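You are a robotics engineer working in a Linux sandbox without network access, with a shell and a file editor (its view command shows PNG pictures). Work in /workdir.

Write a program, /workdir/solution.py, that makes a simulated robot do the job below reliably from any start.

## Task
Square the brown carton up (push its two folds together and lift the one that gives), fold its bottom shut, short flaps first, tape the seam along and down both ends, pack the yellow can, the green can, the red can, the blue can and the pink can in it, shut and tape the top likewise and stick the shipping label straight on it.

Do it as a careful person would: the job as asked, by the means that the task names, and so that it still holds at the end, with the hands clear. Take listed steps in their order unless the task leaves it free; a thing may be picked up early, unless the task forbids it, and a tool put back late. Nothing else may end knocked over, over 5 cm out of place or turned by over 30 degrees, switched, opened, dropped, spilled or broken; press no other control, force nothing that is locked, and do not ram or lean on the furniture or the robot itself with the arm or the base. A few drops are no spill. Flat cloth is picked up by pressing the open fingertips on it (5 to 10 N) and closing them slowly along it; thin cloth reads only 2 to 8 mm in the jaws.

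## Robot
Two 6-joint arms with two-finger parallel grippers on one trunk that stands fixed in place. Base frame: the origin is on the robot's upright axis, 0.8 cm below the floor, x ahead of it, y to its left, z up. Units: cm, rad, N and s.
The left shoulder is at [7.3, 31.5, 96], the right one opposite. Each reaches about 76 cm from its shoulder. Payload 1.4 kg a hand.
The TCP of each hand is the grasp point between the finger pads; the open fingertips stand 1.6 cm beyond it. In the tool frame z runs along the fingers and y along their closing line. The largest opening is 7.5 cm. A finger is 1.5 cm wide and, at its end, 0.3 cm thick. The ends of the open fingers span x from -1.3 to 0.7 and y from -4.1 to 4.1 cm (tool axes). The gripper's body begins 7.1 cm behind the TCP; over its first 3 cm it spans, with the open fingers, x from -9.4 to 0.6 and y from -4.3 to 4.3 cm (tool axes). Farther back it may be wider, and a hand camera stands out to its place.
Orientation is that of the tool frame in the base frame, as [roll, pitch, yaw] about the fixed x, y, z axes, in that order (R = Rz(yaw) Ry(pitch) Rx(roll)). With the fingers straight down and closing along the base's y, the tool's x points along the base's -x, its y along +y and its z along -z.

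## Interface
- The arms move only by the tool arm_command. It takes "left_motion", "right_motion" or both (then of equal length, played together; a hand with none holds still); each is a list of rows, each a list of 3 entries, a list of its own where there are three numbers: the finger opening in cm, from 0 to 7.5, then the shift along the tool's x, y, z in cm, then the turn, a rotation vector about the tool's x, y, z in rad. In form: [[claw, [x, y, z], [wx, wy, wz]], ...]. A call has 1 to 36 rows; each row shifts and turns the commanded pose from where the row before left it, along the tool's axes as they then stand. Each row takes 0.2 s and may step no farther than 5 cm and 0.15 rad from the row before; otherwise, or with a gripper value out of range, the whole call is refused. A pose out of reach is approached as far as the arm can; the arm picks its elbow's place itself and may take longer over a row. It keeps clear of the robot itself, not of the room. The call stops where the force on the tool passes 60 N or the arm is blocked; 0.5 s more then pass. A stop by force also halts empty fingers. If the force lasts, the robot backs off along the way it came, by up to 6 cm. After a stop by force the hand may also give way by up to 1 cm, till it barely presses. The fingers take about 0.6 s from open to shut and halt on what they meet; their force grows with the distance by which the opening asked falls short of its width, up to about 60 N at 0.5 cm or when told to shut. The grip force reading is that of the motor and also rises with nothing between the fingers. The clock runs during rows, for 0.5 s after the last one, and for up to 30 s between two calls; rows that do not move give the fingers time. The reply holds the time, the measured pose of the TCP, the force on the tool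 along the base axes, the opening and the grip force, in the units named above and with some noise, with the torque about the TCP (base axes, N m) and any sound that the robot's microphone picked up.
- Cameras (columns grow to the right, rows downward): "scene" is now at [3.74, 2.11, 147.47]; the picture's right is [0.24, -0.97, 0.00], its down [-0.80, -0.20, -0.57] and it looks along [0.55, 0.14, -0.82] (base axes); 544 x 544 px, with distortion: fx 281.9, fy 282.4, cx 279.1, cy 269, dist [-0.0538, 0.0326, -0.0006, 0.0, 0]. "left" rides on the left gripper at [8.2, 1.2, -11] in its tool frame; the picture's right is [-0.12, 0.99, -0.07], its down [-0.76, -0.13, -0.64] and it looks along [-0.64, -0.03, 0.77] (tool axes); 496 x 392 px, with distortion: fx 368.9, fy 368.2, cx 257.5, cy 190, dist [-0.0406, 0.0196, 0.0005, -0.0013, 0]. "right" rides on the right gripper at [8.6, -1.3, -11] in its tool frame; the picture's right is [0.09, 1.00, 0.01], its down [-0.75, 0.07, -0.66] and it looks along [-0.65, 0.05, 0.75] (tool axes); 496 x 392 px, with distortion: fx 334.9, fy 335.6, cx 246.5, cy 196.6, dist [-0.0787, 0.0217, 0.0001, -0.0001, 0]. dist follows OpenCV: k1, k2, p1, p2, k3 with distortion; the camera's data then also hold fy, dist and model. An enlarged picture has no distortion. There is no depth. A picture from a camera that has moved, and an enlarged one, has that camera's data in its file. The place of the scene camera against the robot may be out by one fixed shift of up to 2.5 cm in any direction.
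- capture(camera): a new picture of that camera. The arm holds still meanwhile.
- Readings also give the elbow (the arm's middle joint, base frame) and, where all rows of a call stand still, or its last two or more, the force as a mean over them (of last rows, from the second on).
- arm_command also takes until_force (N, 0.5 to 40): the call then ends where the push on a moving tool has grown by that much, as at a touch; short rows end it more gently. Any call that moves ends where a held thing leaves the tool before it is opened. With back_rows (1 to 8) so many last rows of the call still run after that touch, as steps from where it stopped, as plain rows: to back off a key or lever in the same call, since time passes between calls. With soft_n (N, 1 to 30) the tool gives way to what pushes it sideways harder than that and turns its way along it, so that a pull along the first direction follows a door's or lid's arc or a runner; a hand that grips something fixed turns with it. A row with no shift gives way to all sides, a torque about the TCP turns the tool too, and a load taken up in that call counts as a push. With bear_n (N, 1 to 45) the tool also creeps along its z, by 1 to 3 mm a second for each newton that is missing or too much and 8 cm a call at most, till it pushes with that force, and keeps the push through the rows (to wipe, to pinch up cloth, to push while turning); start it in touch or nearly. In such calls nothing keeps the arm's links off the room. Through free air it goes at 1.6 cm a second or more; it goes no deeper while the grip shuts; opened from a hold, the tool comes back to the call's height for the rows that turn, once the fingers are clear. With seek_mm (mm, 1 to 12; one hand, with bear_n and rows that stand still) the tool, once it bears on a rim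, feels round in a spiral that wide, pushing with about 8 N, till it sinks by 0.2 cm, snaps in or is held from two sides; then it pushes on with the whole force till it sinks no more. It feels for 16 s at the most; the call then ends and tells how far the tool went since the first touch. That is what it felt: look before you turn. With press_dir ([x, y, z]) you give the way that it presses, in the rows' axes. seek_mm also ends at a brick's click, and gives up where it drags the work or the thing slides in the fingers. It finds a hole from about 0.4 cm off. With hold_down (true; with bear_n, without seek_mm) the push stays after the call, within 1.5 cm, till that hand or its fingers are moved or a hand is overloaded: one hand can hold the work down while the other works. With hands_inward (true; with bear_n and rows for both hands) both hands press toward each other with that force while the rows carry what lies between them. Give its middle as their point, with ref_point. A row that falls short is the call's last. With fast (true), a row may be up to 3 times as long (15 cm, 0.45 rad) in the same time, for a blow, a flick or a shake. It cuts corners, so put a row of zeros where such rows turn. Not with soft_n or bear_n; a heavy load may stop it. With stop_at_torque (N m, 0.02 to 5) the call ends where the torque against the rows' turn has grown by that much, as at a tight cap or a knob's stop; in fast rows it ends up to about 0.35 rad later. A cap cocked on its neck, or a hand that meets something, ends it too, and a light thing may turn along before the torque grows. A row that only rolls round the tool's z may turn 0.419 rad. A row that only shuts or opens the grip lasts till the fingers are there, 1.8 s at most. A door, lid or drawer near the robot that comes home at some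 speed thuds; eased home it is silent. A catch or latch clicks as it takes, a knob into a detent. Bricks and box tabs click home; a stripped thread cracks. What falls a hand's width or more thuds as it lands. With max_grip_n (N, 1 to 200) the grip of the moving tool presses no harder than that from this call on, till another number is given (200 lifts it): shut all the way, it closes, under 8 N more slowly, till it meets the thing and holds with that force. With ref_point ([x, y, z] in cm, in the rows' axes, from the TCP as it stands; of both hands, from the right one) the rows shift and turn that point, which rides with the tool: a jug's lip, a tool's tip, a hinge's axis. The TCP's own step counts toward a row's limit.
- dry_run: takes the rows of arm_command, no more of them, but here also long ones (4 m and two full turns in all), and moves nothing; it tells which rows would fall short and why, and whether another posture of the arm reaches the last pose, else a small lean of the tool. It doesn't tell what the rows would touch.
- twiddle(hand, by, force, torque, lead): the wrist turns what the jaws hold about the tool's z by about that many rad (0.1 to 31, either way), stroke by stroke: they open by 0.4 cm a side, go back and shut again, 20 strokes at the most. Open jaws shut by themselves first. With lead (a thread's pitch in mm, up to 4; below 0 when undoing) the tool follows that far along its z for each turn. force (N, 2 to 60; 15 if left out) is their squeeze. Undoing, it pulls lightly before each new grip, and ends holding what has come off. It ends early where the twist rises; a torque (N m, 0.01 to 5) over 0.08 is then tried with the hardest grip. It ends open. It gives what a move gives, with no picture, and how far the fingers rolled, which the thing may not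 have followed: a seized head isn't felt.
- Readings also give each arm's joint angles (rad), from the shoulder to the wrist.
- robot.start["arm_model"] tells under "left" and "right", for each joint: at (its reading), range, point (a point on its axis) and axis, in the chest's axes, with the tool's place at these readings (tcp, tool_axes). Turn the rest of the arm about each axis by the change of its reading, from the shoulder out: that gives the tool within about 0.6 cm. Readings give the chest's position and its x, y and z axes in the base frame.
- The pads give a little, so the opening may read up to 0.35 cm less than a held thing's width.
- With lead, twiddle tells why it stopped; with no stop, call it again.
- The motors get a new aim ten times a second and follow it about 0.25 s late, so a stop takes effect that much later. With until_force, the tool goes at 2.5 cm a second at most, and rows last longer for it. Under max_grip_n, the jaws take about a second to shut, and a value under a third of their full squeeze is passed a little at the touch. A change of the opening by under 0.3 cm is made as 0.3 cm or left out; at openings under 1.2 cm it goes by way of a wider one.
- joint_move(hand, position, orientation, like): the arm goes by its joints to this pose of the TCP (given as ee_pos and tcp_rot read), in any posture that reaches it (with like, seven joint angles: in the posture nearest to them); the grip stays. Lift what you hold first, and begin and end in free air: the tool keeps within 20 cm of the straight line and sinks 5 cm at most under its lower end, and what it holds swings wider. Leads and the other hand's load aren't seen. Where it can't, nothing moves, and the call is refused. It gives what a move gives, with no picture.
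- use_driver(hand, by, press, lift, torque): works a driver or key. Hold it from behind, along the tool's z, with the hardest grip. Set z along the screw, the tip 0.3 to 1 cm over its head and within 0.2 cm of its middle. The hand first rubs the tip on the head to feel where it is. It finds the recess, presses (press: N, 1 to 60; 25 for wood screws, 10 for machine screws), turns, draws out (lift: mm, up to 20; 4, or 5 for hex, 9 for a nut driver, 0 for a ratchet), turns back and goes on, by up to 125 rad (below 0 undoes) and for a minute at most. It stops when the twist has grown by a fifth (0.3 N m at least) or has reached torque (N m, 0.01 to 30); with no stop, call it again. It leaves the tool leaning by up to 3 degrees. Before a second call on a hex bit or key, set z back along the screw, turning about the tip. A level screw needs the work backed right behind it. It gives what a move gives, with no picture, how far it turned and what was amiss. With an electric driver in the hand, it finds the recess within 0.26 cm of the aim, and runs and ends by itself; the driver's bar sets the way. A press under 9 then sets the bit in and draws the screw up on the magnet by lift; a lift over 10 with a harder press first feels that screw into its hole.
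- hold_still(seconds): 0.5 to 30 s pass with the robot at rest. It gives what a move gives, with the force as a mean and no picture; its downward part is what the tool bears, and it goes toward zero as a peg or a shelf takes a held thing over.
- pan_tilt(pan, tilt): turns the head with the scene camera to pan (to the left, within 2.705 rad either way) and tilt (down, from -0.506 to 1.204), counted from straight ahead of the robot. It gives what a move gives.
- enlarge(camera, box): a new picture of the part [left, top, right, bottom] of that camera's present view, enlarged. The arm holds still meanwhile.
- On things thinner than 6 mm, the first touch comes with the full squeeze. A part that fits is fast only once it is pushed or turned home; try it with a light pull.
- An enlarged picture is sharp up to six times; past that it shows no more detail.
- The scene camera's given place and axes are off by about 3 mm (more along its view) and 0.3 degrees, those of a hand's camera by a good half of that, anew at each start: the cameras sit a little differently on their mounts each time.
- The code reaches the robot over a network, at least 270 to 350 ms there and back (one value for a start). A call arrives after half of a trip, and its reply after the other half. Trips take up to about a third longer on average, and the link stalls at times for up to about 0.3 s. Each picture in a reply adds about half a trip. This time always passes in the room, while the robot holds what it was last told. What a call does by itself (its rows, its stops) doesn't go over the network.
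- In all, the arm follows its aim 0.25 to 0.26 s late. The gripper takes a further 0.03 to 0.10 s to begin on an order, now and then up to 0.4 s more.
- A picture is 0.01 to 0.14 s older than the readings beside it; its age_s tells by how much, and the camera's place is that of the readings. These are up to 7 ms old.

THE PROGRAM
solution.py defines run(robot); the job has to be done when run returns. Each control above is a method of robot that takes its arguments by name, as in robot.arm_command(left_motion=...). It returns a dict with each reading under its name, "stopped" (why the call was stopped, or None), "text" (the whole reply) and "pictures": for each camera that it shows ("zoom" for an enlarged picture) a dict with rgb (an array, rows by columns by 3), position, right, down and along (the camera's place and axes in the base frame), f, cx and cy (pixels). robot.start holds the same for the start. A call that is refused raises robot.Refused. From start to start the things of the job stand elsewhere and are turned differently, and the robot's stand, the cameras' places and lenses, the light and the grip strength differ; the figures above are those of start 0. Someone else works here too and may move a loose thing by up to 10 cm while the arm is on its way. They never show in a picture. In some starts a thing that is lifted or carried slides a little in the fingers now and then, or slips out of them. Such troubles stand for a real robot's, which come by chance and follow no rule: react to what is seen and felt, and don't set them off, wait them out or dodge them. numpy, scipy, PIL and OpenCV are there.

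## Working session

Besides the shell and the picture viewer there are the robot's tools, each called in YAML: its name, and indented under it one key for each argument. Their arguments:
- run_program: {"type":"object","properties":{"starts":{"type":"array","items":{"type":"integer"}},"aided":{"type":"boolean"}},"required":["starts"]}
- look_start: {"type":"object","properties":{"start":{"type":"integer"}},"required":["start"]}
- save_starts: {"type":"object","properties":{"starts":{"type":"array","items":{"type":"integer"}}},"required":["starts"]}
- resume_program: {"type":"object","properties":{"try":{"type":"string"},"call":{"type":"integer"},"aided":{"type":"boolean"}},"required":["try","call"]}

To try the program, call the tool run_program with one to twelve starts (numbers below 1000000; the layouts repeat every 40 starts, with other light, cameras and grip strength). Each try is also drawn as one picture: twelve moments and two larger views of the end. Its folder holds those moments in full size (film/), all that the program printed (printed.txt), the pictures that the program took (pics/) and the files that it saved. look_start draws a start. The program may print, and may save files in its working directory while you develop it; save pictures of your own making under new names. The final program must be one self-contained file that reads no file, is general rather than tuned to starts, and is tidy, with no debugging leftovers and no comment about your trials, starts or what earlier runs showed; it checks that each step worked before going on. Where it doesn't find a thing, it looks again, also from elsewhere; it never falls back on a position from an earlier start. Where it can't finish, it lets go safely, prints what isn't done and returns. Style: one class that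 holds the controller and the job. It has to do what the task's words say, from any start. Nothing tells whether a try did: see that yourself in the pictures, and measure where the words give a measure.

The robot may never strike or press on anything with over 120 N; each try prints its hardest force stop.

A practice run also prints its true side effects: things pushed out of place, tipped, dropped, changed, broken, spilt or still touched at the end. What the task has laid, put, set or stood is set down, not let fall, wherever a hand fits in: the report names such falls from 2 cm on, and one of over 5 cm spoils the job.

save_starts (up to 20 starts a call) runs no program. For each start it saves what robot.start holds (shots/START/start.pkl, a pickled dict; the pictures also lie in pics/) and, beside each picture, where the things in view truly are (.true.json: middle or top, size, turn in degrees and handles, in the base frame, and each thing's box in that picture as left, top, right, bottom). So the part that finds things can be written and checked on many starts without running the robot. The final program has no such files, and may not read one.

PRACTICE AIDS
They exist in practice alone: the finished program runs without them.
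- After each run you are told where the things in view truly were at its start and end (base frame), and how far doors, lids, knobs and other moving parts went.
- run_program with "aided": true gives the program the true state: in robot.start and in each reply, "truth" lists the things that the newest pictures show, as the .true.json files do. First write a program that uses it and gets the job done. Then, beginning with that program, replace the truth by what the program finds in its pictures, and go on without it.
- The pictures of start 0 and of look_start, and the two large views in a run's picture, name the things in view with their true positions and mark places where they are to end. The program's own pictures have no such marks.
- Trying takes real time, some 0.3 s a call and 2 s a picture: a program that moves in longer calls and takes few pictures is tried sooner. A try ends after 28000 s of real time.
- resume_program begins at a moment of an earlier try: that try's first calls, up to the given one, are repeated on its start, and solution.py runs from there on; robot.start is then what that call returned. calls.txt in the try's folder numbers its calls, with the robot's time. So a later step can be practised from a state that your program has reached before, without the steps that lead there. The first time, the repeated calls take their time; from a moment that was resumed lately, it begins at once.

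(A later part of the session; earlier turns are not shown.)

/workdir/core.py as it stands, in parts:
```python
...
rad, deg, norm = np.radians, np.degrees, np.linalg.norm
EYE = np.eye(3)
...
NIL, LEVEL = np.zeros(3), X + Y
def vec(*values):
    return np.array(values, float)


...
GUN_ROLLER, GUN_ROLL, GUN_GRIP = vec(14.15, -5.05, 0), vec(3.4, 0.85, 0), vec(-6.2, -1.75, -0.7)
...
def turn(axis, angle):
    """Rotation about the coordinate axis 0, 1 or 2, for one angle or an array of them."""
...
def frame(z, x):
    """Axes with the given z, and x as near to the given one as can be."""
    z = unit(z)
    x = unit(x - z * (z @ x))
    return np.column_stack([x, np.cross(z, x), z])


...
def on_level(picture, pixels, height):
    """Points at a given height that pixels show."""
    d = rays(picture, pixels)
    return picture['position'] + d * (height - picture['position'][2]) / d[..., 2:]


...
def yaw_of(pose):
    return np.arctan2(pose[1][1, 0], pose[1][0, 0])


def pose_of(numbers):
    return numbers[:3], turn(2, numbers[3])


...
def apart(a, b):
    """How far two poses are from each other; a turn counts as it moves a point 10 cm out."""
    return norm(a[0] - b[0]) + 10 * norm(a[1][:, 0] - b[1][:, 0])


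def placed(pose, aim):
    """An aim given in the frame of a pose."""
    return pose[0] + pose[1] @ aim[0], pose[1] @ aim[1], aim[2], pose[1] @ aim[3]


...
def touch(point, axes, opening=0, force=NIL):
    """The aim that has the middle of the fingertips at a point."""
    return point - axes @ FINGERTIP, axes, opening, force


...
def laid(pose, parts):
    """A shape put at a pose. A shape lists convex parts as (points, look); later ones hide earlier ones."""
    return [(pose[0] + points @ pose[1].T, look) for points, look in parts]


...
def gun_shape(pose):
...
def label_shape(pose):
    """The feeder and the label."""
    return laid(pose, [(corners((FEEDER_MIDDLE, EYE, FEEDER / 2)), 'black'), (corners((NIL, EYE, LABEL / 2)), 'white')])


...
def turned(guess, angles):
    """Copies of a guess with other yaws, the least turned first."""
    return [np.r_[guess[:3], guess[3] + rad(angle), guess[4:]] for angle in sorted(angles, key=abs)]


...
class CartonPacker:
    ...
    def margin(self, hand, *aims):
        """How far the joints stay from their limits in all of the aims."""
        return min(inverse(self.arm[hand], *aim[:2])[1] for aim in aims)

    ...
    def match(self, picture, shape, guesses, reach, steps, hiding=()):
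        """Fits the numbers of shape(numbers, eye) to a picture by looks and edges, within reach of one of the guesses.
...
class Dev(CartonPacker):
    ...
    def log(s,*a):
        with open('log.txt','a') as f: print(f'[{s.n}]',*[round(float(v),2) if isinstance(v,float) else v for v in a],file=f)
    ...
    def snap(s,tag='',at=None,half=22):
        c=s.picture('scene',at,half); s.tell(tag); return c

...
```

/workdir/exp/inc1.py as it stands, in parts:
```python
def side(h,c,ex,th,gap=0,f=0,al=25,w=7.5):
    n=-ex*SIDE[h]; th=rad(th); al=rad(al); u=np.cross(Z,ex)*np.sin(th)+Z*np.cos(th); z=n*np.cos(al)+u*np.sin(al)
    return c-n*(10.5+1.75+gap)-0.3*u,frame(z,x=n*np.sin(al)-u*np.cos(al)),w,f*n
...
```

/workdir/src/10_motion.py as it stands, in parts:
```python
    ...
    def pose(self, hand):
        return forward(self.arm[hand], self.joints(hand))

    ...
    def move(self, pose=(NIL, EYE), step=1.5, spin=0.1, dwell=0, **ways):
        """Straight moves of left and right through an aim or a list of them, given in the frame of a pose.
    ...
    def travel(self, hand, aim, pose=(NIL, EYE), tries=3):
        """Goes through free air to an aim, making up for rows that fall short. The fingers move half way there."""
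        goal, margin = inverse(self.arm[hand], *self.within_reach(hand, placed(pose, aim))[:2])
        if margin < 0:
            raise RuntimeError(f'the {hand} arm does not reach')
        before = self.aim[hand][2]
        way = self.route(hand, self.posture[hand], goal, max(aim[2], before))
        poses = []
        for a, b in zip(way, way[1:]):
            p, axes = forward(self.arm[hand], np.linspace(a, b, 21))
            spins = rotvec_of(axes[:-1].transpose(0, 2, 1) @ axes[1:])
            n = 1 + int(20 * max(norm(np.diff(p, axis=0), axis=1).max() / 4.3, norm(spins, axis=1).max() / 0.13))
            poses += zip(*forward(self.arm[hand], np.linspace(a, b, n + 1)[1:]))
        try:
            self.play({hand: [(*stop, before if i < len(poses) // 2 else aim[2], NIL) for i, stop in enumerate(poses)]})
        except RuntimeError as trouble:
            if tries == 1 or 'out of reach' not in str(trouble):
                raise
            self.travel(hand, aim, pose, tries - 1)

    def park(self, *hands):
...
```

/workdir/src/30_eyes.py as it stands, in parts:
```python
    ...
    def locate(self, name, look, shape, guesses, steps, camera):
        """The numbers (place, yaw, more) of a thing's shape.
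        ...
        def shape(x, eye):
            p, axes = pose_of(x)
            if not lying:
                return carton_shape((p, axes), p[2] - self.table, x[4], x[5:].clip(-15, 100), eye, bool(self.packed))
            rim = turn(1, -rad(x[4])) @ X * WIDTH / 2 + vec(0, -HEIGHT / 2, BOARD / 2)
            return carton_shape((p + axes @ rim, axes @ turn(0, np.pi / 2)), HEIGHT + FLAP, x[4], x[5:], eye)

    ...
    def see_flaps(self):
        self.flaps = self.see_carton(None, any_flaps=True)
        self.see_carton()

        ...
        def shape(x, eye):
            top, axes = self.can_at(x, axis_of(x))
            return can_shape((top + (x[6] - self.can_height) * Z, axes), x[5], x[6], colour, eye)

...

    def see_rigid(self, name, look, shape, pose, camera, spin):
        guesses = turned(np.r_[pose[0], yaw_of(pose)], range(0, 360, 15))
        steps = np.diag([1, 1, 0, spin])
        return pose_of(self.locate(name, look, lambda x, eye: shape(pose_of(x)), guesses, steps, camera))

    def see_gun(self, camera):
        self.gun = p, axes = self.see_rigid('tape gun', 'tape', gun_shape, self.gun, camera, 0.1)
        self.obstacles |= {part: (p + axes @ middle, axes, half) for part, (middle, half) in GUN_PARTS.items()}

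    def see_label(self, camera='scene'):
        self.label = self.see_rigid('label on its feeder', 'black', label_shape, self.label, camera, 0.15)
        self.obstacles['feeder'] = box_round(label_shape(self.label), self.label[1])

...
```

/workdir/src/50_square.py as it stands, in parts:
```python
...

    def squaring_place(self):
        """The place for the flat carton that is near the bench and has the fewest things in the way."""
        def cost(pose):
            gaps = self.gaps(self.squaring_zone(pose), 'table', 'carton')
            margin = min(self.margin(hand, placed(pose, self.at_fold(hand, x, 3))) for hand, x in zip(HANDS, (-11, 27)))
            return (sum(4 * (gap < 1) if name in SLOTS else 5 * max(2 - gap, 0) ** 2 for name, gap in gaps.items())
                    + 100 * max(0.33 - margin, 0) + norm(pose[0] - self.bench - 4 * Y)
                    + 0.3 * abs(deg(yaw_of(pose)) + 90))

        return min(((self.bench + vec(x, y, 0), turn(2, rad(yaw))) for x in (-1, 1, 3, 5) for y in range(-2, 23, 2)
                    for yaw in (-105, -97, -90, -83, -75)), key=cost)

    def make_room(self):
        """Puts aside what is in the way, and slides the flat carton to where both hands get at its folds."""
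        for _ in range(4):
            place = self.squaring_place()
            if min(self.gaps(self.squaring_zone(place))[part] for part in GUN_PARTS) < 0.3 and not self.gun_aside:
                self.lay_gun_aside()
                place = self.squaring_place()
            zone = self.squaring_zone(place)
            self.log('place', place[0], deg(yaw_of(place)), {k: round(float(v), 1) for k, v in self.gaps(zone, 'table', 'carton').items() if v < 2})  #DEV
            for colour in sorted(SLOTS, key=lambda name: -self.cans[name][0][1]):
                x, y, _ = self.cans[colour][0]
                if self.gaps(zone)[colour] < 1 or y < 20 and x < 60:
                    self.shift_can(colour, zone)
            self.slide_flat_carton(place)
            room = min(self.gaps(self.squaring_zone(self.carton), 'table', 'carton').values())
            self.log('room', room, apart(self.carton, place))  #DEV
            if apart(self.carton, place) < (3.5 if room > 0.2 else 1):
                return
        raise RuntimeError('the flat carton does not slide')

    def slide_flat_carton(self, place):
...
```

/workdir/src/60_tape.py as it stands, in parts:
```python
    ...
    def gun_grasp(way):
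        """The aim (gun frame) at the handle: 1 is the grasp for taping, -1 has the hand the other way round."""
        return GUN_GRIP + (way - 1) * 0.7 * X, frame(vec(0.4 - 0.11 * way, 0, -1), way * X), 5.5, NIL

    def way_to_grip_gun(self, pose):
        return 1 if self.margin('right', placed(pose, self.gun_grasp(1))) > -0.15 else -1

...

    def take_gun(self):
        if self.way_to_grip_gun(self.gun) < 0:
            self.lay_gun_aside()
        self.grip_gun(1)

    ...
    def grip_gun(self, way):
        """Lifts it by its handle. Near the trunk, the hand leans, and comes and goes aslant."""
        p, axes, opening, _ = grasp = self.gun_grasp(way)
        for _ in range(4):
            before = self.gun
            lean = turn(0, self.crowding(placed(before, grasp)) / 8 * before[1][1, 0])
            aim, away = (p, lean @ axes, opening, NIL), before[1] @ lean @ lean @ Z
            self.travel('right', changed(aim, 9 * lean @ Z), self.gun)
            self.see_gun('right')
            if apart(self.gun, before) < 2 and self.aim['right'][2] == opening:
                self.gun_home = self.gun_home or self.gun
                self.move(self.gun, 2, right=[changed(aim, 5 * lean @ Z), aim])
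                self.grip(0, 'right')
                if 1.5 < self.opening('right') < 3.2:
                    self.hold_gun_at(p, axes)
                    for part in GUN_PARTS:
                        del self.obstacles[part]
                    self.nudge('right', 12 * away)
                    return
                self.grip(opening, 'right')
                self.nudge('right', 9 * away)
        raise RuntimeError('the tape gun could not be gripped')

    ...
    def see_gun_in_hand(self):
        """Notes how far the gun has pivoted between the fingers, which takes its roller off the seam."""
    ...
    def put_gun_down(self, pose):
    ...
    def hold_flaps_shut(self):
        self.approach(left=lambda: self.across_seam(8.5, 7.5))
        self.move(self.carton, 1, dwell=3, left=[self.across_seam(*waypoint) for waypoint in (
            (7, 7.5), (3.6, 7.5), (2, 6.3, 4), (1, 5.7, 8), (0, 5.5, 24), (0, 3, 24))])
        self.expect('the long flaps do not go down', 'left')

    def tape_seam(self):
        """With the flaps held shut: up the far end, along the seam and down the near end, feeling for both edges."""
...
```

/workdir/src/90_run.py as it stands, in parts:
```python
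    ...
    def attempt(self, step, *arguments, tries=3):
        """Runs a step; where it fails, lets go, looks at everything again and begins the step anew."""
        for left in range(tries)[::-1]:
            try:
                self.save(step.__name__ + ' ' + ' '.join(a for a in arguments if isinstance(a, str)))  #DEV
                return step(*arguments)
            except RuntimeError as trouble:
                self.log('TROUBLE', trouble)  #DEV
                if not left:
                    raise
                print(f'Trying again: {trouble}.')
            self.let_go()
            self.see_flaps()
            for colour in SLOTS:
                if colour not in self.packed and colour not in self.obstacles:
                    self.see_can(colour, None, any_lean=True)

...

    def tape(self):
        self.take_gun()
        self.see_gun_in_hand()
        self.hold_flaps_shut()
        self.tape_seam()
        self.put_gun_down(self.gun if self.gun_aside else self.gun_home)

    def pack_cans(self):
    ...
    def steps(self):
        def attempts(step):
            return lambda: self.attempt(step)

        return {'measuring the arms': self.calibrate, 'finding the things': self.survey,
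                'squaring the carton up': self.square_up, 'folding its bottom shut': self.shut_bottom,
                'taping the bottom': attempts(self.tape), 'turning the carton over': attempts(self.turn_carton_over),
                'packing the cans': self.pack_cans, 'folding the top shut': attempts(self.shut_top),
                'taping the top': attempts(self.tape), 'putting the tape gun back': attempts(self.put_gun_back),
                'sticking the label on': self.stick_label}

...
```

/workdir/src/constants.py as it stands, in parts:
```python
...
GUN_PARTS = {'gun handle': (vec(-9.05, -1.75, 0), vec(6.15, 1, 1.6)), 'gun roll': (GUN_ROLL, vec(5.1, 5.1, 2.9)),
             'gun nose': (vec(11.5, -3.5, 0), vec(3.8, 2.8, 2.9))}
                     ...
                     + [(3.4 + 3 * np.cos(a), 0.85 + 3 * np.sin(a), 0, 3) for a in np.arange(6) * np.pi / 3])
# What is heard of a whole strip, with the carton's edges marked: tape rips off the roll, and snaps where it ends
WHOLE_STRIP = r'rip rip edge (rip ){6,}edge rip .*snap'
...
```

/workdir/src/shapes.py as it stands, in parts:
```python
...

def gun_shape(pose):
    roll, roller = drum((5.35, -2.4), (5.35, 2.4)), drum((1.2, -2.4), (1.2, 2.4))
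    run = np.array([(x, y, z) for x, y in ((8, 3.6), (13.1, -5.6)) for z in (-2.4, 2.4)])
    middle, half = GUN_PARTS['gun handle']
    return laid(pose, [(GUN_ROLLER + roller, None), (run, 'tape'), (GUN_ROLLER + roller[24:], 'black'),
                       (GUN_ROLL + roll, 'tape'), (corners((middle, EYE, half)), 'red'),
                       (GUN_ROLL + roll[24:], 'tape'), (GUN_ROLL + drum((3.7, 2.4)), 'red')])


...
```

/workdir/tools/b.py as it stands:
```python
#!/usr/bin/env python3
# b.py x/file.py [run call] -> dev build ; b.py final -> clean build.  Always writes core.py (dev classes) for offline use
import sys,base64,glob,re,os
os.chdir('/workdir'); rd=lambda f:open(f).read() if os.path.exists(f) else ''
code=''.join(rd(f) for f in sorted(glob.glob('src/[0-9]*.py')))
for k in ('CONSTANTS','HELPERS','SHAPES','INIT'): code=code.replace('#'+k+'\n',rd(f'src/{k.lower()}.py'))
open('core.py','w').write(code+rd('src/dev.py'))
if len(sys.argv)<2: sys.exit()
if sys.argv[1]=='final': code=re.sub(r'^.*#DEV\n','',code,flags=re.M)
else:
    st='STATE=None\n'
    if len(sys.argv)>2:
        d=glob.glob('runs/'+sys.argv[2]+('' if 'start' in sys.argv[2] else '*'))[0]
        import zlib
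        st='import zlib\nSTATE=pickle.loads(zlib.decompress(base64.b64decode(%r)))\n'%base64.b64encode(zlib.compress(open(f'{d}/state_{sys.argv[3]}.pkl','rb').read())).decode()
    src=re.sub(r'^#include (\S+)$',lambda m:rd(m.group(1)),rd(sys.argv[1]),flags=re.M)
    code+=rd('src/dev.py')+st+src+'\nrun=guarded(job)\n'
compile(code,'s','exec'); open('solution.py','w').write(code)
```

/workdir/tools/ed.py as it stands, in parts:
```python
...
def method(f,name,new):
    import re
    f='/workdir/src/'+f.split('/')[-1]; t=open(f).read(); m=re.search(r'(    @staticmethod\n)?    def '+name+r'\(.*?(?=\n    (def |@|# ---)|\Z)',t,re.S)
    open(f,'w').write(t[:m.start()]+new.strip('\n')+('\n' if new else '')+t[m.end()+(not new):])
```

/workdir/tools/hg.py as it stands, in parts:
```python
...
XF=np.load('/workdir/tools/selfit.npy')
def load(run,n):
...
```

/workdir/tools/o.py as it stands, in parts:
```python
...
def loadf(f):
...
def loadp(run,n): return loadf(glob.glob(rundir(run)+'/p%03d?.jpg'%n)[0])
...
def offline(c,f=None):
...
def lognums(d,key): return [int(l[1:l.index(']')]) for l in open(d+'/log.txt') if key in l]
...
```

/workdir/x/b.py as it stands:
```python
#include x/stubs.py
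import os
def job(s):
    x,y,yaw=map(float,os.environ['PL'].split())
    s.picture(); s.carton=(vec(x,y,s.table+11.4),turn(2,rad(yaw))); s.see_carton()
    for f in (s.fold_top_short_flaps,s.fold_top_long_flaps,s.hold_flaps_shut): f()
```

```bash
cd /workdir && python3 - <<'E'
import sys; sys.path.insert(0,'tools'); from ed import *
sub('src/constants.py',"# What is heard of a whole strip","""# The ways in which it rests, as poses against the first: on its side, or on edge upon its roller or its roll
GUN_RESTS = {0: (NIL, EYE), 1: (1.65 * Z, turn(1, -0.12) @ turn(0, np.pi / 2)),
             -1: (2 * Z, turn(1, -0.37) @ turn(0, -np.pi / 2))}
# What is heard of a whole strip""")
sub('src/30_eyes.py','''    def see_rigid(self, name, look, shape, pose, camera, spin):
        guesses = turned(np.r_[pose[0], yaw_of(pose)], range(0, 360, 15))
        steps = np.diag([1, 1, 0, spin])
        return pose_of(self.locate(name, look, lambda x, eye: shape(pose_of(x)), guesses, steps, camera))

    def see_gun(self, camera):
        self.gun = p, axes = self.see_rigid('tape gun', 'tape', gun_shape, self.gun, camera, 0.1)
        self.obstacles |= {part: (p + axes @ middle, axes, half) for part, (middle, half) in GUN_PARTS.items()}

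    def see_label(self, camera='scene'):
        self.label = self.see_rigid('label on its feeder', 'black', label_shape, self.label, camera, 0.15)
''','''    def see_gun(self, camera, rests=(0,)):
        """Finds the tape gun, and gives the way in which it rests."""
        guesses = [x for rest in rests for x in turned(np.r_[self.gun[0], yaw_of(self.gun), rest], range(0, 360, 15))]
        numbers = self.locate('tape gun', 'tape', lambda x, eye: laid(pose_of(x), gun_shape(GUN_RESTS[x[4]])),
                              guesses, np.diag([1, 1, 0, 0.1, 0]), camera)
        self.gun = p, axes = pose_of(numbers)
        self.obstacles |= {part: (p + axes @ middle, axes, half) for part, (middle, half) in GUN_PARTS.items()}
        return numbers[4]

    def see_label(self, camera='scene'):
        guesses = turned(np.r_[self.label[0], yaw_of(self.label)], range(0, 360, 15))
        self.label = pose_of(self.locate('label on its feeder', 'black', lambda x, eye: label_shape(pose_of(x)),
                                         guesses, np.diag([1, 1, 0, 0.15]), camera))
''')
sub('src/60_tape.py','''    def take_gun(self):
''','''    def put_gun_away(self):
        if not self.held['right']:
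            self.take_gun()
        self.put_gun_down(self.gun if self.gun_aside else self.gun_home)

    def find_fallen_gun(self):
        """If it has come to stand on edge, the right hand tips it onto its side."""
        if way := self.see_gun(None, GUN_RESTS):
            axes = self.gun_grasp(self.way_to_grip_gun(self.gun))[1]
            push = [touch(vec(3.4, way * y, z), axes, 0) for y, z in ((-4.5, 12), (-4.5, 5), (3, 5), (3, 12))]
            self.travel('right', push[0], self.gun)
            self.move(self.gun, 0.8, right=push[1:])
            self.see_gun(None)

    def take_gun(self):
''')
sub('src/90_run.py','''            self.see_flaps()
            for colour''','''            self.see_flaps()
            if 'gun roll' not in self.obstacles:
                self.find_fallen_gun()
            for colour''','''    def tape(self):
        self.take_gun()
        self.see_gun_in_hand()
        self.hold_flaps_shut()
        self.tape_seam()
        self.put_gun_down(self.gun if self.gun_aside else self.gun_home)
''','''    def lay_strip(self):
        self.take_gun()
        self.see_gun_in_hand()
        self.hold_flaps_shut()
        self.tape_seam()

    def tape(self):
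        self.attempt(self.lay_strip)
        self.attempt(self.put_gun_away)
''',"""'taping the bottom': attempts(self.tape), 'turning""","""'taping the bottom': self.tape, 'turning""","""'taping the top': attempts(self.tape),""","""'taping the top': self.tape,""")
sub('src/10_motion.py','''            if tries == 1 or 'out of reach' not in str(trouble):
                raise
            self.travel(hand, aim, pose, tries - 1)
''','''            if 'out of reach' not in str(trouble) or tries == 1 and norm(self.pose(hand)[0] - poses[-1][0]) > 1.5:
                raise
            if tries > 1:
                self.travel(hand, aim, pose, tries - 1)
''')
sub('src/50_square.py','''    def squaring_place(self):
        """The place for the flat carton that is near the bench and has the fewest things in the way."""
''','''    def squaring_place(self, slides):
        """A place for the flat carton near the bench, with few things in the way; after many slides, where it is."""
''','''+ 0.3 * abs(deg(yaw_of(pose)) + 90))

        return min(((self.bench + vec(x, y, 0), turn(2, rad(yaw))) for x in (-1, 1, 3, 5) for y in range(-2, 23, 2)
                    for yaw in (-105, -97, -90, -83, -75)), key=cost)
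''','''+ 0.3 * abs(deg(yaw_of(pose)) + 90) + 3 * (1 - slides) * (pose is self.carton))

        places = product((-1, 1, 3, 5), range(-2, 23, 2), (-105, -97, -90, -83, -75))
        return min([(self.bench + vec(x, y, 0), turn(2, rad(yaw))) for x, y, yaw in places] + [self.carton], key=cost)
''','''        for _ in range(4):
            place = self.squaring_place()
''','''        for slides in range(6):
            place = self.squaring_place(slides)
''','''                place = self.squaring_place()
''','''                place = self.squaring_place(slides)
''','''            self.slide_flat_carton(place)
''','''            if apart(self.carton, place) > 1:
                self.slide_flat_carton(place)
''')
E
grep -n "gun roll\|GUN_PARTS\|see_rigid\|see_gun" x/fakestubs.py tools/*.py src/dev.py src/init.py | cut -c1-200; cat src/init.py; cat src/dev.py | cut -c1-220 | head -70
```

```text
tools/gunfit.py:13:            try: s.see_gun('right')
        self.overview = self.white = self.table_outline = self.bench = self.gun_home = None
        self.table, self.cans, self.can_radius, self.can_height, self.packed = 0, {}, 2.65, 9, []
        self.carton, self.gun, self.label = ((height * Z, turn(2, -np.pi / 2)) for height in (0, 2.9, FEEDER[2]))
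        self.fold_height, self.turning_force, self.gun_aside = 0.3, 3.5, False
        self.stance, self.shear, self.flaps, self.sounds = 'lying', 2, np.zeros(4), ''

import pickle, base64, json, traceback, time
np.set_printoptions(precision=2,suppress=True,linewidth=170)
def upgrade(s):
    for k,v in s.cans.items():
        if not isinstance(v,tuple):
            s.cans[k]=v,EYE
            s.can_height=v[2]-s.table if k not in getattr(s,'packed',[]) else v[2]-s.carton[0][2]+HEIGHT-2*BOARD
class Dev(CartonPacker):
    def __init__(s,robot,state=None):
        s.n=0; super().__init__(robot); s.__dict__.update(state or {}); upgrade(s)
        if state and 'turning_force' not in state: s.turning_force=3.5
        if state and 'gun_aside' not in state: s.gun_aside=bool(s.gun_home)
        if state and 'overview' in state: s.overview['rgb']=cv2.imdecode(s.overview['rgb'],1)
    def log(s,*a):
        with open('log.txt','a') as f: print(f'[{s.n}]',*[round(float(v),2) if isinstance(v,float) else v for v in a],file=f)
    def push(self, hand):
        """The force that the working point exerts, from the give of the soft joints."""
        q, trust = self.joints(hand), 1 / vec(0.4, 1.2, 0.8, 0.1, 0.1, 0.1)
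        torque = JOINT_STIFFNESS * (self.posture[hand] - q)
        lever = jacobian(self.arm[hand], q, self.tip(hand)) * trust
        return self.aim[hand][3] + np.linalg.lstsq(lever.T, torque * trust, rcond=None)[0]
    def dump(s,name,v): pickle.dump(v,open(name+'.pkl','wb'))
    def save(s,tag=''):
        s.dump(f'state_{s.n}',{k:v for k,v in s.__dict__.items() if k not in('robot','reading','misses','last_match')}|({'overview':s.overview|{'rgb':cv2.imencode('.jpg',s.overview['rgb'],[1,97])[1]}} if hasattr(s,'overv
    def call(s,name,**kw):
        s.n+=1; r=super().call(name,**kw)
        if getattr(s,'leant',0)>8: s.log('LEANT',s.leant)
        s.leant=0
        if r.get('stopped'): s.log('STOP',r['stopped'])
        for l in r['text'].split('\n'):
            if l and not l.startswith(('t:','left_','right_','chest','head','left joints','right joints','stopped','taken','stops so far')) and 'times; it has' not in l and set(l[7:].split(', '))!={'rip'}: s.log('TEXT',l
        if r.get('truth') and r.get('pictures'): json.dump(r['truth'],open(f'truth_{s.n:03d}.json','w'))
        return r
    def play(s,paths):
        n=getattr(s,'trace',0); L=len(next(iter(paths.values())))
        if not n or not any(a[3].any() for p in paths.values() for a in p): return super().play(paths)
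        text=''
        for i in range(0,L,n):
            text+=super().play({h:p[i:i+n] for h,p in paths.items()}); s.show('tr',list(paths)); s.snap('tr',s.carton[0],20)
        return text
    def lead(s,h,aim):
        m=inverse(s.arm[h],*s.within_reach(h,aim)[:2])
        if m[1]<0 and getattr(s,'warned',0)!=s.n: s.warned=s.n; s.log('UNREACHABLE',h,aim[0],*m)
        return super().lead(h,aim)
    def picture(s,camera='scene',at=None,half=None):
        c=super().picture(camera,at,half); k=camera[0] if at is None else 'z'
        cv2.imwrite(f'p{s.n:03d}{k}.jpg',c['rgb'][...,::-1],[1,97]); s.dump(f'p{s.n:03d}{k}',{a:b for a,b in c.items() if a!='rgb'}|{'q':{h:s.joints(h) for h in HANDS},'w':{h:s.opening(h) for h in HANDS},'state':{k:v for
        return c
    def show(s,tag='',hands=HANDS):
        s.log(tag,*[v for h in hands for v in ('|',h[0],s.tip(h).round(1),'lag',s.lag(h).round(1),'F',s.push(h).round(0),'w',s.opening(h))])
    def seen(s,name,x,share):
        T=s.truth(); t=T.get({'carton':'brown carton','tape gun':'red tape gun','label on its feeder':'shipping label','label':'shipping label'}.get(name,name)); e=''
        if t and name!='carton': e='off %s'%np.r_[x[:2]-t['centre'][:2],x[6]-t['size'][2] if 'can' in name else x[2]-t['centre'][2],t['tilt'] if 'can' in name else (deg(x[3])-t['yaw']+45)%90-45].round(1)
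        elif t: e='T '+' '.join(''.join(w[:1] for w in k.split()[2:4])+'%.0f'%v['now'] for k,v in sorted(T.items()) if abs(v.get('now',0))>0.9 and k[-9:] not in ('back wall','ight wall') and (s.stance!='upright' or 'bott
        s.log('see',name,np.r_[x[:3].round(1),round(deg(x[3])),x[4:].round(0 if name=='carton' else 2)],round(share,2),e)
    def truth(s): return {t['name']:t for t in s.reading.get('truth',[])}
    def tell(s,tag=''):
        T=s.truth(); b=T.get('brown carton'); i=T.get('brown carton inside')
        if T: s.log(tag,'TRUE',' '.join(''.join(w[:2] for w in k.split()[2:4])+'=%.0f'%t['now'] for k,t in sorted(T.items()) if abs(t.get('now',0))>0.9 and k[-9:] not in ('back wall','ight wall')),b and (b['centre'],b['y
    def snap(s,tag='',at=None,half=22):
        c=s.picture('scene',at,half); s.tell(tag); return c

def guarded(job):
    def run(robot):
        s=Dev(robot,STATE)
        try: job(s)
        except Exception: s.log('FAILED',' | '.join(l.strip() for l in traceback.format_exc().split('\n')[3:] if l.strip(' ~^') and 'File' not in l)[-700:])
        s.save('end')
    return run
```

```bash
cd /workdir && python3 tools/b.py && cat > tools/gunrest.py <<'E'
import sys; sys.path.insert(0,"/workdir/tools")
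from hg import *; from o import *
def test(d,n):
    c=loadf(d+'/p%03dz.jpg'%n); s=offline(c); c['camera']='scene'
    spot=on_level(c,vec(*c['rgb'].shape[1::-1])/2,s.gun[0][2])
    if d.endswith('401') and n==316: spot=vec(26.1,-38.5,s.gun[0][2])
    out=[]
    for rest in GUN_RESTS:
        shape=lambda x, eye: laid(pose_of(x), gun_shape(GUN_RESTS[x[4]]))
        G=turned(np.r_[s.gun[0], yaw_of(s.gun), rest], range(0, 360, 15))
        G=[np.r_[x[:2]+spot[:2]-np.vstack([p[0] for p in shape(x,NIL)]).mean(0)[:2],x[2:]] for x in G]
        x,sh=s.match(c,shape,G,7.5,np.diag([1,1,0,0.1,0])); out.append('%d: %s %.0f %.2f %.0f'%(rest,x[:2].round(1),deg(x[3]),sh,s.last_match[3]))
    print(d[-12:],n,' | '.join(out))
test('/workdir/runs/134_start401',316)
for d in sorted(glob.glob('/workdir/runs/134*'))[:8]: test(d,lognums(d,'see tape gun')[0])
E
time python3 tools/gunrest.py; ls runs/134_start401/state*
```

```text
runs/134_start401/state_105.pkl
runs/134_start401/state_145.pkl
runs/134_start401/state_160.pkl
runs/134_start401/state_170.pkl
runs/134_start401/state_181.pkl
runs/134_start401/state_208.pkl
runs/134_start401/state_238.pkl
runs/134_start401/state_292.pkl
runs/134_start401/state_311.pkl
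runs/134_start401/state_330.pklTraceback (most recent call last):
  File "/workdir/tools/gunrest.py", line 2, in <module>
    from hg import *; from o import *
    ^^^^^^^^^^^^^^^^
  File "/workdir/tools/hg.py", line 1, in <module>
    import sys; sys.path.insert(0,"/workdir/tools"); from selfit import *
                                                     ^^^^^^^^^^^^^^^^^^^^
  File "/workdir/tools/selfit.py", line 1, in <module>
    import sys; sys.path.insert(0,"/workdir/tools"); from selfc import *
                                                     ^^^^^^^^^^^^^^^^^^^
  File "/workdir/tools/selfc.py", line 1, in <module>
    import sys; sys.path.insert(0,"/workdir/tools"); from o import *
                                                     ^^^^^^^^^^^^^^^
  File "/workdir/tools/o.py", line 2, in <module>
    from core import *
  File "/workdir/core.py", line 78, in <module>
    GUN_RESTS = {0: (NIL, EYE), 1: (1.65 * Z, turn(1, -0.12) @ turn(0, np.pi / 2)),
                                              ^^^^
NameError: name 'turn' is not defined

real	0m0.287s
user	0m0.253s
sys	0m0.028s
```

```bash
cd /workdir && python3 - <<'E'
import sys; sys.path.insert(0,'tools'); from ed import *
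sub('src/constants.py',"""# The ways in which it rests, as poses against the first: on its side, or on edge upon its roller or its roll
GUN_RESTS = {0: (NIL, EYE), 1: (1.65 * Z, turn(1, -0.12) @ turn(0, np.pi / 2)),
             -1: (2 * Z, turn(1, -0.37) @ turn(0, -np.pi / 2))}
""","""# The ways in which it rests, in quarter turns about the handle from lying on its side, with its rise and pitch
GUN_RESTS = {0: (0, 0), 1: (1.65, 0.12), -1: (2, 0.37)}
""")
sub('src/shapes.py',"""def gun_shape(pose):
""","""def gun_shape(pose, rest=0):
    rise, pitch = GUN_RESTS[rest]
    pose = pose[0] + rise * Z, pose[1] @ turn(1, -pitch) @ turn(0, rest * np.pi / 2)
""")
sub('src/30_eyes.py',"""lambda x, eye: laid(pose_of(x), gun_shape(GUN_RESTS[x[4]])),
                              guesses, np.diag""","""lambda x, eye: gun_shape(pose_of(x), x[4]), guesses,
                              np.diag""")
E
sed -i 's/laid(pose_of(x), gun_shape(GUN_RESTS\[x\[4\]\]))/gun_shape(pose_of(x),x[4])/' tools/gunrest.py; python3 tools/b.py; time python3 tools/gunrest.py
```

```text
134_start401 316 0: [ 28.7 -37.8] -70 0.47 19 | 1: [ 26.5 -38.5] -74 0.90 191 | -1: [ 26.6 -37.6] -71 0.64 103
134_start401 85 0: [ 35.2 -33.8] -69 0.90 233 | 1: [ 33.1 -34.8] -70 0.56 56 | -1: [ 39.3 -33.4] 213 0.54 56
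134_start403 85 0: [ 46.5 -29.4] 239 0.93 244 | 1: [ 45.6 -28.7] 237 0.58 79 | -1: [ 45.3 -28.4] 238 0.72 129
134_start404 84 0: [ 37.1 -39.5] -71 0.91 257 | 1: [ 34.8 -40.3] -74 0.56 64 | -1: [ 40.7 -38.8] 212 0.60 90
134_start405 85 0: [ 31.5 -38.4] -81 0.87 247 | 1: [ 31.2 -37.5] -73 0.52 39 | -1: [ 35.3 -38.7] 204 0.57 77
134_start406 85 0: [ 33.4 -36.7] -83 0.90 258 | 1: [ 32.9 -35.6] -75 0.54 49 | -1: [ 30.8 -36.6] -90 0.54 53
134_start407 85 0: [ 49.  -24.9] 246 0.91 220 | 1: [ 48.  -24.1] 244 0.56 64 | -1: [ 47.8 -24.1] 246 0.69 107
134_start408 85 0: [ 34.5 -33.7] -88 0.91 254 | 1: [ 34.6 -33. ] -80 0.57 58 | -1: [ 38.1 -34.8] 195 0.60 74
134_start409 84 0: [ 37.6 -35.8] -70 0.91 249 | 1: [ 35.4 -36.9] -74 0.58 67 | -1: [ 41.5 -35.4] 213 0.61 95
real	0m27.446s
user	0m27.392s
sys	0m0.056s
```

```bash
cd /workdir && cat > x/t.py <<'E'
def job(s):
    s.find_fallen_gun()
    s.attempt(s.put_gun_away)
    s.snap('end')
E
python3 tools/b.py x/t.py 134_start401 292
```

```text
(no output)
```

resume_program:
  try: "134_start401"
  call: 292
  aided: true

```text
start 401: the program ran to its end; ended at 717 s after 72 calls; force stops 0; side effects: none; picture: runs/135_start401/film.png
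truly, at the start (base frame, cm): brown carton middle [36.1, 5.3, 74.5], turned -75.0 degrees; yellow can middle [44.6, 42.0, 78.8], turned 10.0 degrees; brown carton inside top [31.3, 4.0, 82.2], turned -75.0 degrees; green can middle [54.4, 36.8, 78.8], turned 45.0 degrees; red can middle [36.0, 34.3, 78.8], turned -176.0 degrees; blue can middle [57.5, 14.4, 78.8], turned 140.0 degrees; pink can middle [21.4, 27.6, 78.8], turned -117.0 degrees; shipping label middle [55.8, -27.5, 81.9], turned -105.0 degrees; brown carton front bottom flap middle [27.0, 2.9, 74.5], turned to 0.0 degrees (shut 90.0, open 0.0); brown carton left bottom flap middle [26.6, 5.9, 75.2], turned to 0.0 degrees (shut 90.0, open 0.0); brown carton back bottom flap middle [30.9, -11.6, 75.5], turned to 0.0 degrees (shut 90.0, open 0.0); brown carton left wall middle [35.3, 8.2, 75.2], turned to 2.0 degrees (shut 90.0, open 0.0); brown carton back wall middle [39.9, -9.2, 75.5], turned to 178.0 degrees (shut 90.0, open 0.0); brown carton left top flap middle [44.0, 10.5, 75.2], turned to 0.0 degrees (shut 90.0, open 0.0); brown carton front top flap middle [45.1, 7.7, 74.5], turned to 0.0 degrees (shut 90.0, open 0.0); brown carton back top flap middle [49.0, -6.8, 75.5], turned to 0.0 degrees (shut 90.0, open 0.0)
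truly, at the end (base frame, cm): brown carton middle [39.0, -7.7, 87.5], turned -12.0 degrees; yellow can middle [44.6, 42.0, 78.8], turned 10.0 degrees; brown carton inside top [40.6, -0.2, 92.5], turned -12.0 degrees; green can middle [49.4, 52.1, 78.8], turned 65.0 degrees; red can middle [29.5, 39.7, 78.8], turned 164.0 degrees; blue can middle [39.5, 51.7, 78.8], turned 114.0 degrees; pink can middle [21.4, 27.6, 78.8], turned -117.0 degrees; shipping label middle [55.8, -27.5, 81.9], turned -105.0 degrees; red tape gun middle [34.4, -34.6, 77.3], turned -68.0 degrees; brown carton front top flap middle [39.0, -7.7, 78.1], turned to 1.0 degrees (shut 90.0, open 0.0); brown carton front bottom flap middle [39.8, -4.0, 93.1], turned to 90.4 degrees (shut 90.0, open 0.0); label feeder middle [58.3, -28.1, 78.1], turned -105.0 degrees; brown carton left bottom flap middle [34.1, 1.0, 92.5], turned to 93.2 degrees (shut 90.0, open 0.0); brown carton left wall middle [30.5, 2.0, 87.5], turned to 87.4 degrees (shut 90.0, open 0.0); brown carton left top flap middle [30.4, 2.0, 78.5], turned to -1.2 degrees (shut 90.0, open 0.0); brown carton right bottom flap middle [47.7, -1.6, 92.4], turned to 93.9 degrees (shut 90.0, open 0.0)
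truly, parts that move: brown carton front bottom flap turns from 90 (shut) to 0 (open) degrees: 0 at the start, -13.5 to 90.5 on the way, 90.4 at the end; brown carton left bottom flap turns from 90 (shut) to 0 (open) degrees: 0 at the start, -0.3 to 161.6 on the way, 93.2 at the end; brown carton back bottom flap turns from 90 (shut) to 0 (open) degrees: 0 at the start, -12.5 to 90.4 on the way, 90.4 at the end; brown carton left wall turns from 90 (shut) to 0 (open) degrees: 2 at the start, 2 to 135 on the way, 87.4 at the end; brown carton back wall turns from 90 (shut) to 0 (open) degrees: 178 at the start, 45 to 178 on the way, 92.6 at the end; brown carton left top flap turns from 90 (shut) to 0 (open) degrees: 0 at the start, -1.3 to 0 on the way, -1.2 at the end; brown carton front top flap turns from 90 (shut) to 0 (open) degrees: 0 at the start, -1.2 to 3.3 on the way, 1 at the end; brown carton back top flap turns from 90 (shut) to 0 (open) degrees: 0 at the start, -2.6 to 1.5 on the way, -1.4 at the end
Trying again: the tape gun could not be gripped.
Trying again: the tape gun could not be gripped.
```

```bash
cd /workdir && grep -v "carton\|spill" runs/135_start401/log.txt | cut -c1-150; python3 - <<'E'
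import sys; sys.path.insert(0,"/workdir/tools")
from hg import *; from o import *
last=None
for f in sorted(glob.glob('runs/135_start401/truth_*.json')):
    for t in json.load(open(f)):
        if 'gun' in t['name']:
            x=[v for k,v in t.items() if k in('centre','yaw','tilt')]
            if x!=last: print(f[-8:],x)
            last=x
E
```

```text
[292] SEARCH tape gun
[294] see tape gun [ 28.7 -34.7  77.4 -71.    1. ] 0.88 off [ 0.5 -0.  -1.5 -0.1]
[296] SEARCH tape gun
[299] see tape gun [ 36.  -31.9  77.4 -57.    0. ] 0.42 off [ 2.5  1.  -1.5  2.2]
[299] CHECKPOINT put_gun_away  t 606.0
[301] see tape gun [ 35.4 -34.5  77.4 -67.    0. ] 0.87 off [ 1.9 -1.6 -1.5 -7.6]
[303] see tape gun [ 35.6 -36.1  77.4 -69.    0. ] 0.79 off [  2.1  -3.2  -1.5 -10.1]
[305] see tape gun [ 36.2 -37.6  77.4 -70.    0. ] 0.71 off [  2.7  -4.7  -1.5 -10.9]
[311] see tape gun [ 42.5 -37.7  77.4 -66.    0. ] 0.71 off [ 2.9 -2.8 -1.5 -4.9]
[311] TROUBLE the tape gun could not be gripped
[322] CHECKPOINT put_gun_away  t 643.1
[324] see tape gun [ 42.1 -39.4  77.4 -71.    0. ] 0.71 off [  2.5  -4.5  -1.5 -10.4]
[326] see tape gun [ 42.6 -40.7  77.4 -71.    0. ] 0.63 off [  3.   -5.7  -1.5 -10.4]
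[332] see tape gun [ 42.9 -39.8  77.4 -78.    0. ] 0.7 off [  1.7   0.7   0.1 -22.9]
[334] see tape gun [ 42.9 -39.8  77.4 -78.    0. ] 0.58 off [  1.7   0.7   0.1 -23.1]
[338] TROUBLE the tape gun could not be gripped
[349] CHECKPOINT put_gun_away  t 688.0
[351] see tape gun [ 43.  -41.7  77.4 -54.    0. ] 0.86 off [ 0.6 -0.1  0.1 -0.3]
[352] LEANT 12.27
[353] see tape gun [ 43.  -41.7  77.4 -54.    0. ] 0.96 off [ 0.6 -0.1  0.1 -0.3]
[354] LEANT 12.35
[355] LEANT 12.35
[356] LEANT 10.97
[363] see tape gun [ 35.  -34.9  77.3 -68.    0. ] 0.97 off [ 0.6 -0.3 -0.   0.1]
[364] end TRUE frbo=90 frto=1 lebo=93 leto=-1 lewa=87 ribo=94 ([39.0, -7.7, 87.5], -12.0, 90) [40.6, -0.2, 92.5]
[364] CHECKPOINT end t 715.7
293.json [[28.2, -34.7, 78.9], -71.0, 90]
298.json [[33.5, -32.9, 78.9], -59.0, 90]
311.json [[39.6, -34.9, 78.9], -61.0, 90]
326.json [[39.6, -35.0, 78.9], -61.0, 90]
332.json [[41.2, -40.5, 77.3], -55.0, 0]
347.json [[42.4, -41.6, 77.3], -54.0, 0]
363.json [[34.4, -34.6, 77.3], -68.0, 0]
```

```bash
cd /workdir && python3 - <<'E'
import sys; sys.path.insert(0,'tools'); from ed import *
method('src/60_tape.py','find_fallen_gun','''    def find_fallen_gun(self):
        """If it has come to stand on edge, the right hand tips it onto its side with a rising push."""
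        for _ in range(4):
            way = self.see_gun(None, GUN_RESTS)
            if not way:
                return
            axes = self.gun_grasp(self.way_to_grip_gun(self.gun))[1]
            above, *push = (touch(vec(GUN_ROLL[0], way * y, z), axes, 0)
                            for y, z in ((-4.5, 12), (-4.5, 4), (-3, 4), (1, 7.5), (6, 7.5), (6, 12)))
            self.travel('right', above, self.gun)
            self.move(self.gun, 0.8, right=push)
        raise RuntimeError('the tape gun stays on edge')
''')
E
python3 tools/b.py x/t.py 134_start401 292
```

```text
(no output)
```

resume_program:
  try: "134_start401"
  call: 292
  aided: true

```text
start 401: the program ran to its end; ended at 726 s after 58 calls; force stops 0; side effects: none; picture: runs/136_start401/film.png
truly, at the start (base frame, cm): brown carton middle [36.1, 5.3, 74.5], turned -75.0 degrees; yellow can middle [44.6, 42.0, 78.8], turned 10.0 degrees; brown carton inside top [31.3, 4.0, 82.2], turned -75.0 degrees; green can middle [54.4, 36.8, 78.8], turned 45.0 degrees; red can middle [36.0, 34.3, 78.8], turned -176.0 degrees; blue can middle [57.5, 14.4, 78.8], turned 140.0 degrees; pink can middle [21.4, 27.6, 78.8], turned -117.0 degrees; shipping label middle [55.8, -27.5, 81.9], turned -105.0 degrees; brown carton front bottom flap middle [27.0, 2.9, 74.5], turned to 0.0 degrees (shut 90.0, open 0.0); brown carton left bottom flap middle [26.6, 5.9, 75.2], turned to 0.0 degrees (shut 90.0, open 0.0); brown carton back bottom flap middle [30.9, -11.6, 75.5], turned to 0.0 degrees (shut 90.0, open 0.0); brown carton left wall middle [35.3, 8.2, 75.2], turned to 2.0 degrees (shut 90.0, open 0.0); brown carton back wall middle [39.9, -9.2, 75.5], turned to 178.0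 degrees (shut 90.0, open 0.0); brown carton left top flap middle [44.0, 10.5, 75.2], turned to 0.0 degrees (shut 90.0, open 0.0); brown carton front top flap middle [45.1, 7.7, 74.5], turned to 0.0 degrees (shut 90.0, open 0.0); brown carton back top flap middle [49.0, -6.8, 75.5], turned to 0.0 degrees (shut 90.0, open 0.0)
truly, at the end (base frame, cm): brown carton middle [40.5, -7.2, 87.5], turned -12.0 degrees; yellow can middle [44.6, 42.0, 78.8], turned 10.0 degrees; brown carton inside top [42.1, 0.3, 92.5], turned -12.0 degrees; green can middle [49.4, 52.1, 78.8], turned 65.0 degrees; red can middle [29.5, 39.7, 78.8], turned 164.0 degrees; blue can middle [39.5, 51.7, 78.8], turned 114.0 degrees; pink can middle [21.4, 27.6, 78.8], turned -117.0 degrees; shipping label middle [55.8, -27.5, 81.9], turned -104.0 degrees; red tape gun middle [36.3, -36.8, 77.3], turned -68.0 degrees; brown carton front top flap middle [40.5, -7.3, 78.1], turned to -0.3 degrees (shut 90.0, open 0.0); brown carton front bottom flap middle [41.3, -3.5, 93.1], turned to 90.3 degrees (shut 90.0, open 0.0); label feeder middle [58.3, -28.1, 78.1], turned -104.0 degrees; brown carton left wall middle [32.0, 2.4, 87.5], turned to 87.4 degrees (shut 90.0, open 0.0); brown carton left bottom flap middle [35.6, 1.5, 92.5], turned to 93.0 degrees (shut 90.0, open 0.0); brown carton left top flap middle [31.9, 2.5, 78.5], turned to -1.2 degrees (shut 90.0, open 0.0); brown carton right bottom flap middle [49.2, -1.1, 92.5], turned to 92.8 degrees (shut 90.0, open 0.0)
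truly, parts that move: brown carton front bottom flap turns from 90 (shut) to 0 (open) degrees: 0 at the start, 0 to 90.4 on the way, 90.3 at the end; brown carton left bottom flap turns from 90 (shut) to 0 (open) degrees: 0 at the start, 0 to 93.2 on the way, 93 at the end; brown carton back bottom flap turns from 90 (shut) to 0 (open) degrees: 0 at the start, 0 to 90.4 on the way, 90.4 at the end; brown carton left wall turns from 90 (shut) to 0 (open) degrees: 2 at the start, 2 to 87.4 on the way, 87.4 at the end; brown carton back wall turns from 90 (shut) to 0 (open) degrees: 178 at the start, 92.6 to 178 on the way, 92.6 at the end; brown carton left top flap turns from 90 (shut) to 0 (open) degrees: 0 at the start, -1.2 to 0 on the way, -1.2 at the end; brown carton front top flap turns from 90 (shut) to 0 (open) degrees: 0 at the start, -1.9 to 1 on the way, -0.3 at the end; brown carton back top flap turns from 90 (shut) to 0 (open) degrees: 0 at the start, 0 to 0 on the way, 0 at the end
Trying again: the tape gun could not be gripped.
```

```bash
cd /workdir && cat > tools/gt.sh <<'E'
#!/bin/bash
cd /workdir; grep -v "spill\|LEANT" runs/$1/log.txt | cut -c1-110; python3 - <<F
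import json,glob
last=None
for f in sorted(glob.glob('runs/$1/truth_*.json')):
    for t in json.load(open(f)):
        if 'gun' in t['name']:
            x=[v for k,v in t.items() if k in('centre','yaw','tilt')]
            if x!=last: print(f[-8:],x)
            last=x
F
E
chmod +x tools/gt.sh; tools/gt.sh 136_start401
```

```text
[292] SEARCH tape gun
[294] see tape gun [ 28.7 -34.7  77.4 -71.    1. ] 0.88 off [ 0.5 -0.  -1.5 -0.1]
[296] SEARCH tape gun
[299] see tape gun [ 36.1 -32.6  77.5 -51.    1. ] 0.92 off [ 0.7 -0.3 -1.4 -0.2]
[301] SEARCH tape gun
[304] see tape gun [ 41.7 -28.4  77.5 -38.    1. ] 0.89 off [ 0.6 -0.1 -1.4 -1.2]
[306] SEARCH tape gun
[309] see tape gun [ 43.  -26.1  77.5 285.    0. ] 0.9 off [0.4 0.1 0.2 0.9]
[309] CHECKPOINT put_gun_away  t 651.4
[311] see tape gun [ 43.  -26.4  77.5 -76.    0. ] 0.95 off [ 0.4 -0.2  0.2  0.4]
[312] TEXT the right forearm leant on something, up to 11 N
[313] TEXT the right forearm leant on something, up to 14 N
[314] TEXT the right forearm leant on something, up to 13 N
[315] TEXT the right forearm leant on something, up to 8 N
[317] see tape gun [ 44.7 -27.2  77.5 -74.    0. ] 0.91 off [ 0.4 -0.2  0.2  0.1]
[319] see tape gun [ 44.8 -27.1  77.5 -74.    0. ] 0.94 off [ 0.5 -0.1  0.2 -0. ]
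[320] TEXT the right forearm leant on something, up to 9 N
[321] TEXT the right forearm leant on something, up to 11 N
[322] TEXT the right forearm leant on something, up to 8 N
[323] TEXT the right forearm leant on something, up to 5 N
[325] see tape gun [ 45.3 -28.4  77.5 -79.    0. ] 0.94 off [ 0.4 -0.2  0.2  0. ]
[325] TROUBLE the tape gun could not be gripped
[333] SEARCH carton
[335] see carton [ 42.5   0.2  93.  -12.   87.   71.   87.   97.   51. ] 0.98 T 
[336] see carton [  50.1  -29.3   93.   -27.    88.  -140.   104.    90.     3. ] 0.0 T 
[337] see carton [ 42.5   0.2  93.  -12.   87.   71.   87.   97.   51. ] 0.98 T 
[337] CHECKPOINT put_gun_away  t 698.4
[339] see tape gun [ 45.3 -28.4  77.5 -79.    0. ] 0.94 off [ 0.4 -0.2  0.2  0.2]
[340] TEXT the right forearm leant on something, up to 11 N
[341] TEXT the right forearm leant on something, up to 14 N
[342] TEXT the right forearm leant on something, up to 14 N
[349] see tape gun [ 36.9 -37.4  77.3 -68.    0. ] 0.98 off [ 0.6 -0.6 -0.  -0.5]
[350] end TRUE frbo=90 lebo=93 leto=-1 lewa=87 ribo=93 ([40.5, -7.2, 87.5], -12.0, 90) [42.1, 0.3, 92.5]
[350] CHECKPOINT end t 725.1
293.json [[28.2, -34.7, 78.9], -71.0, 90]
298.json [[35.4, -32.3, 78.9], -51.0, 90]
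303.json [[41.1, -28.3, 78.9], -37.0, 90]
308.json [[42.6, -26.2, 77.3], -76.0, 0]
317.json [[44.3, -27.0, 77.3], -74.0, 0]
325.json [[44.9, -28.2, 77.3], -79.0, 0]
349.json [[36.3, -36.8, 77.3], -68.0, 0]
```

```bash
cd /workdir && python3 tools/b.py; python3 - <<'E'
import sys; sys.path.insert(0,"/workdir/tools")
from hg import *; from o import *
s=offline(loadp('134_start401',289))
for rest in (1,-1):
  for tilt in (0.0,0.29,0.6,1.0):
    out=[]
    for x,y,yaw in ((28,-35,-71),(25,-38,-88),(35,-42,-100),(45,-30,-70),(40,-45,-115),(35,-36,-50),(48,-34,-90)):
        pose=vec(x,y,s.gun[0][2]),turn(2,rad(yaw)); m=[]
        for roll in (0,35,50):
            aim=placed(pose,(vec(-9,0,-0.5),turn(0,-rest*rad(roll))@frame(vec(tilt,0,-1),X),5.5,NIL))
            m.append('%.2f'%s.margin('right',aim))
        out.append('/'.join(m))
    print(rest,tilt,' '.join(out))
E
```

```text
1 0.0 0.37/0.53/0.28 0.37/0.55/0.28 0.70/0.20/-0.17 0.49/-0.04/-0.60 0.85/-0.20/-0.58 -0.01/0.20/0.28 0.71/-0.41/-0.74
1 0.29 0.41/0.57/0.31 0.45/0.55/0.29 0.84/0.18/-0.16 0.62/0.02/-0.58 0.70/-0.39/-0.61 0.19/0.31/0.36 0.66/-0.43/-0.72
1 0.6 0.51/0.56/0.33 0.58/0.51/0.29 0.85/0.15/-0.15 0.74/0.05/-0.38 0.51/-0.48/-0.64 0.29/0.41/0.43 0.52/-0.46/-0.66
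1 1.0 0.64/0.53/0.33 0.73/0.46/0.27 0.68/0.10/-0.15 0.79/0.05/-0.28 0.27/-0.54/-0.68 0.33/0.52/0.51 0.31/-0.50/-0.66
-1 0.0 0.37/-0.21/-2.44 0.37/-0.17/-1.25 0.70/0.29/0.13 0.49/0.49/0.32 0.85/0.68/0.50 -0.01/-0.27/-0.40 0.71/0.72/0.60
-1 0.29 0.41/-0.06/-0.18 0.45/0.04/-0.04 0.84/0.44/0.29 0.62/0.56/0.41 0.70/0.87/0.71 0.19/-0.16/-1.12 0.66/0.85/0.76
-1 0.6 0.51/0.17/0.10 0.58/0.29/0.24 0.85/0.64/0.51 0.74/0.70/0.56 0.51/0.75/0.59 0.29/-0.12/-1.08 0.52/0.79/0.67
-1 1.0 0.64/0.42/0.39 0.73/0.55/0.51 0.68/0.59/0.44 0.79/0.62/0.53 0.27/0.60/0.44 0.33/0.03/-0.59 0.31/0.59/0.46
```

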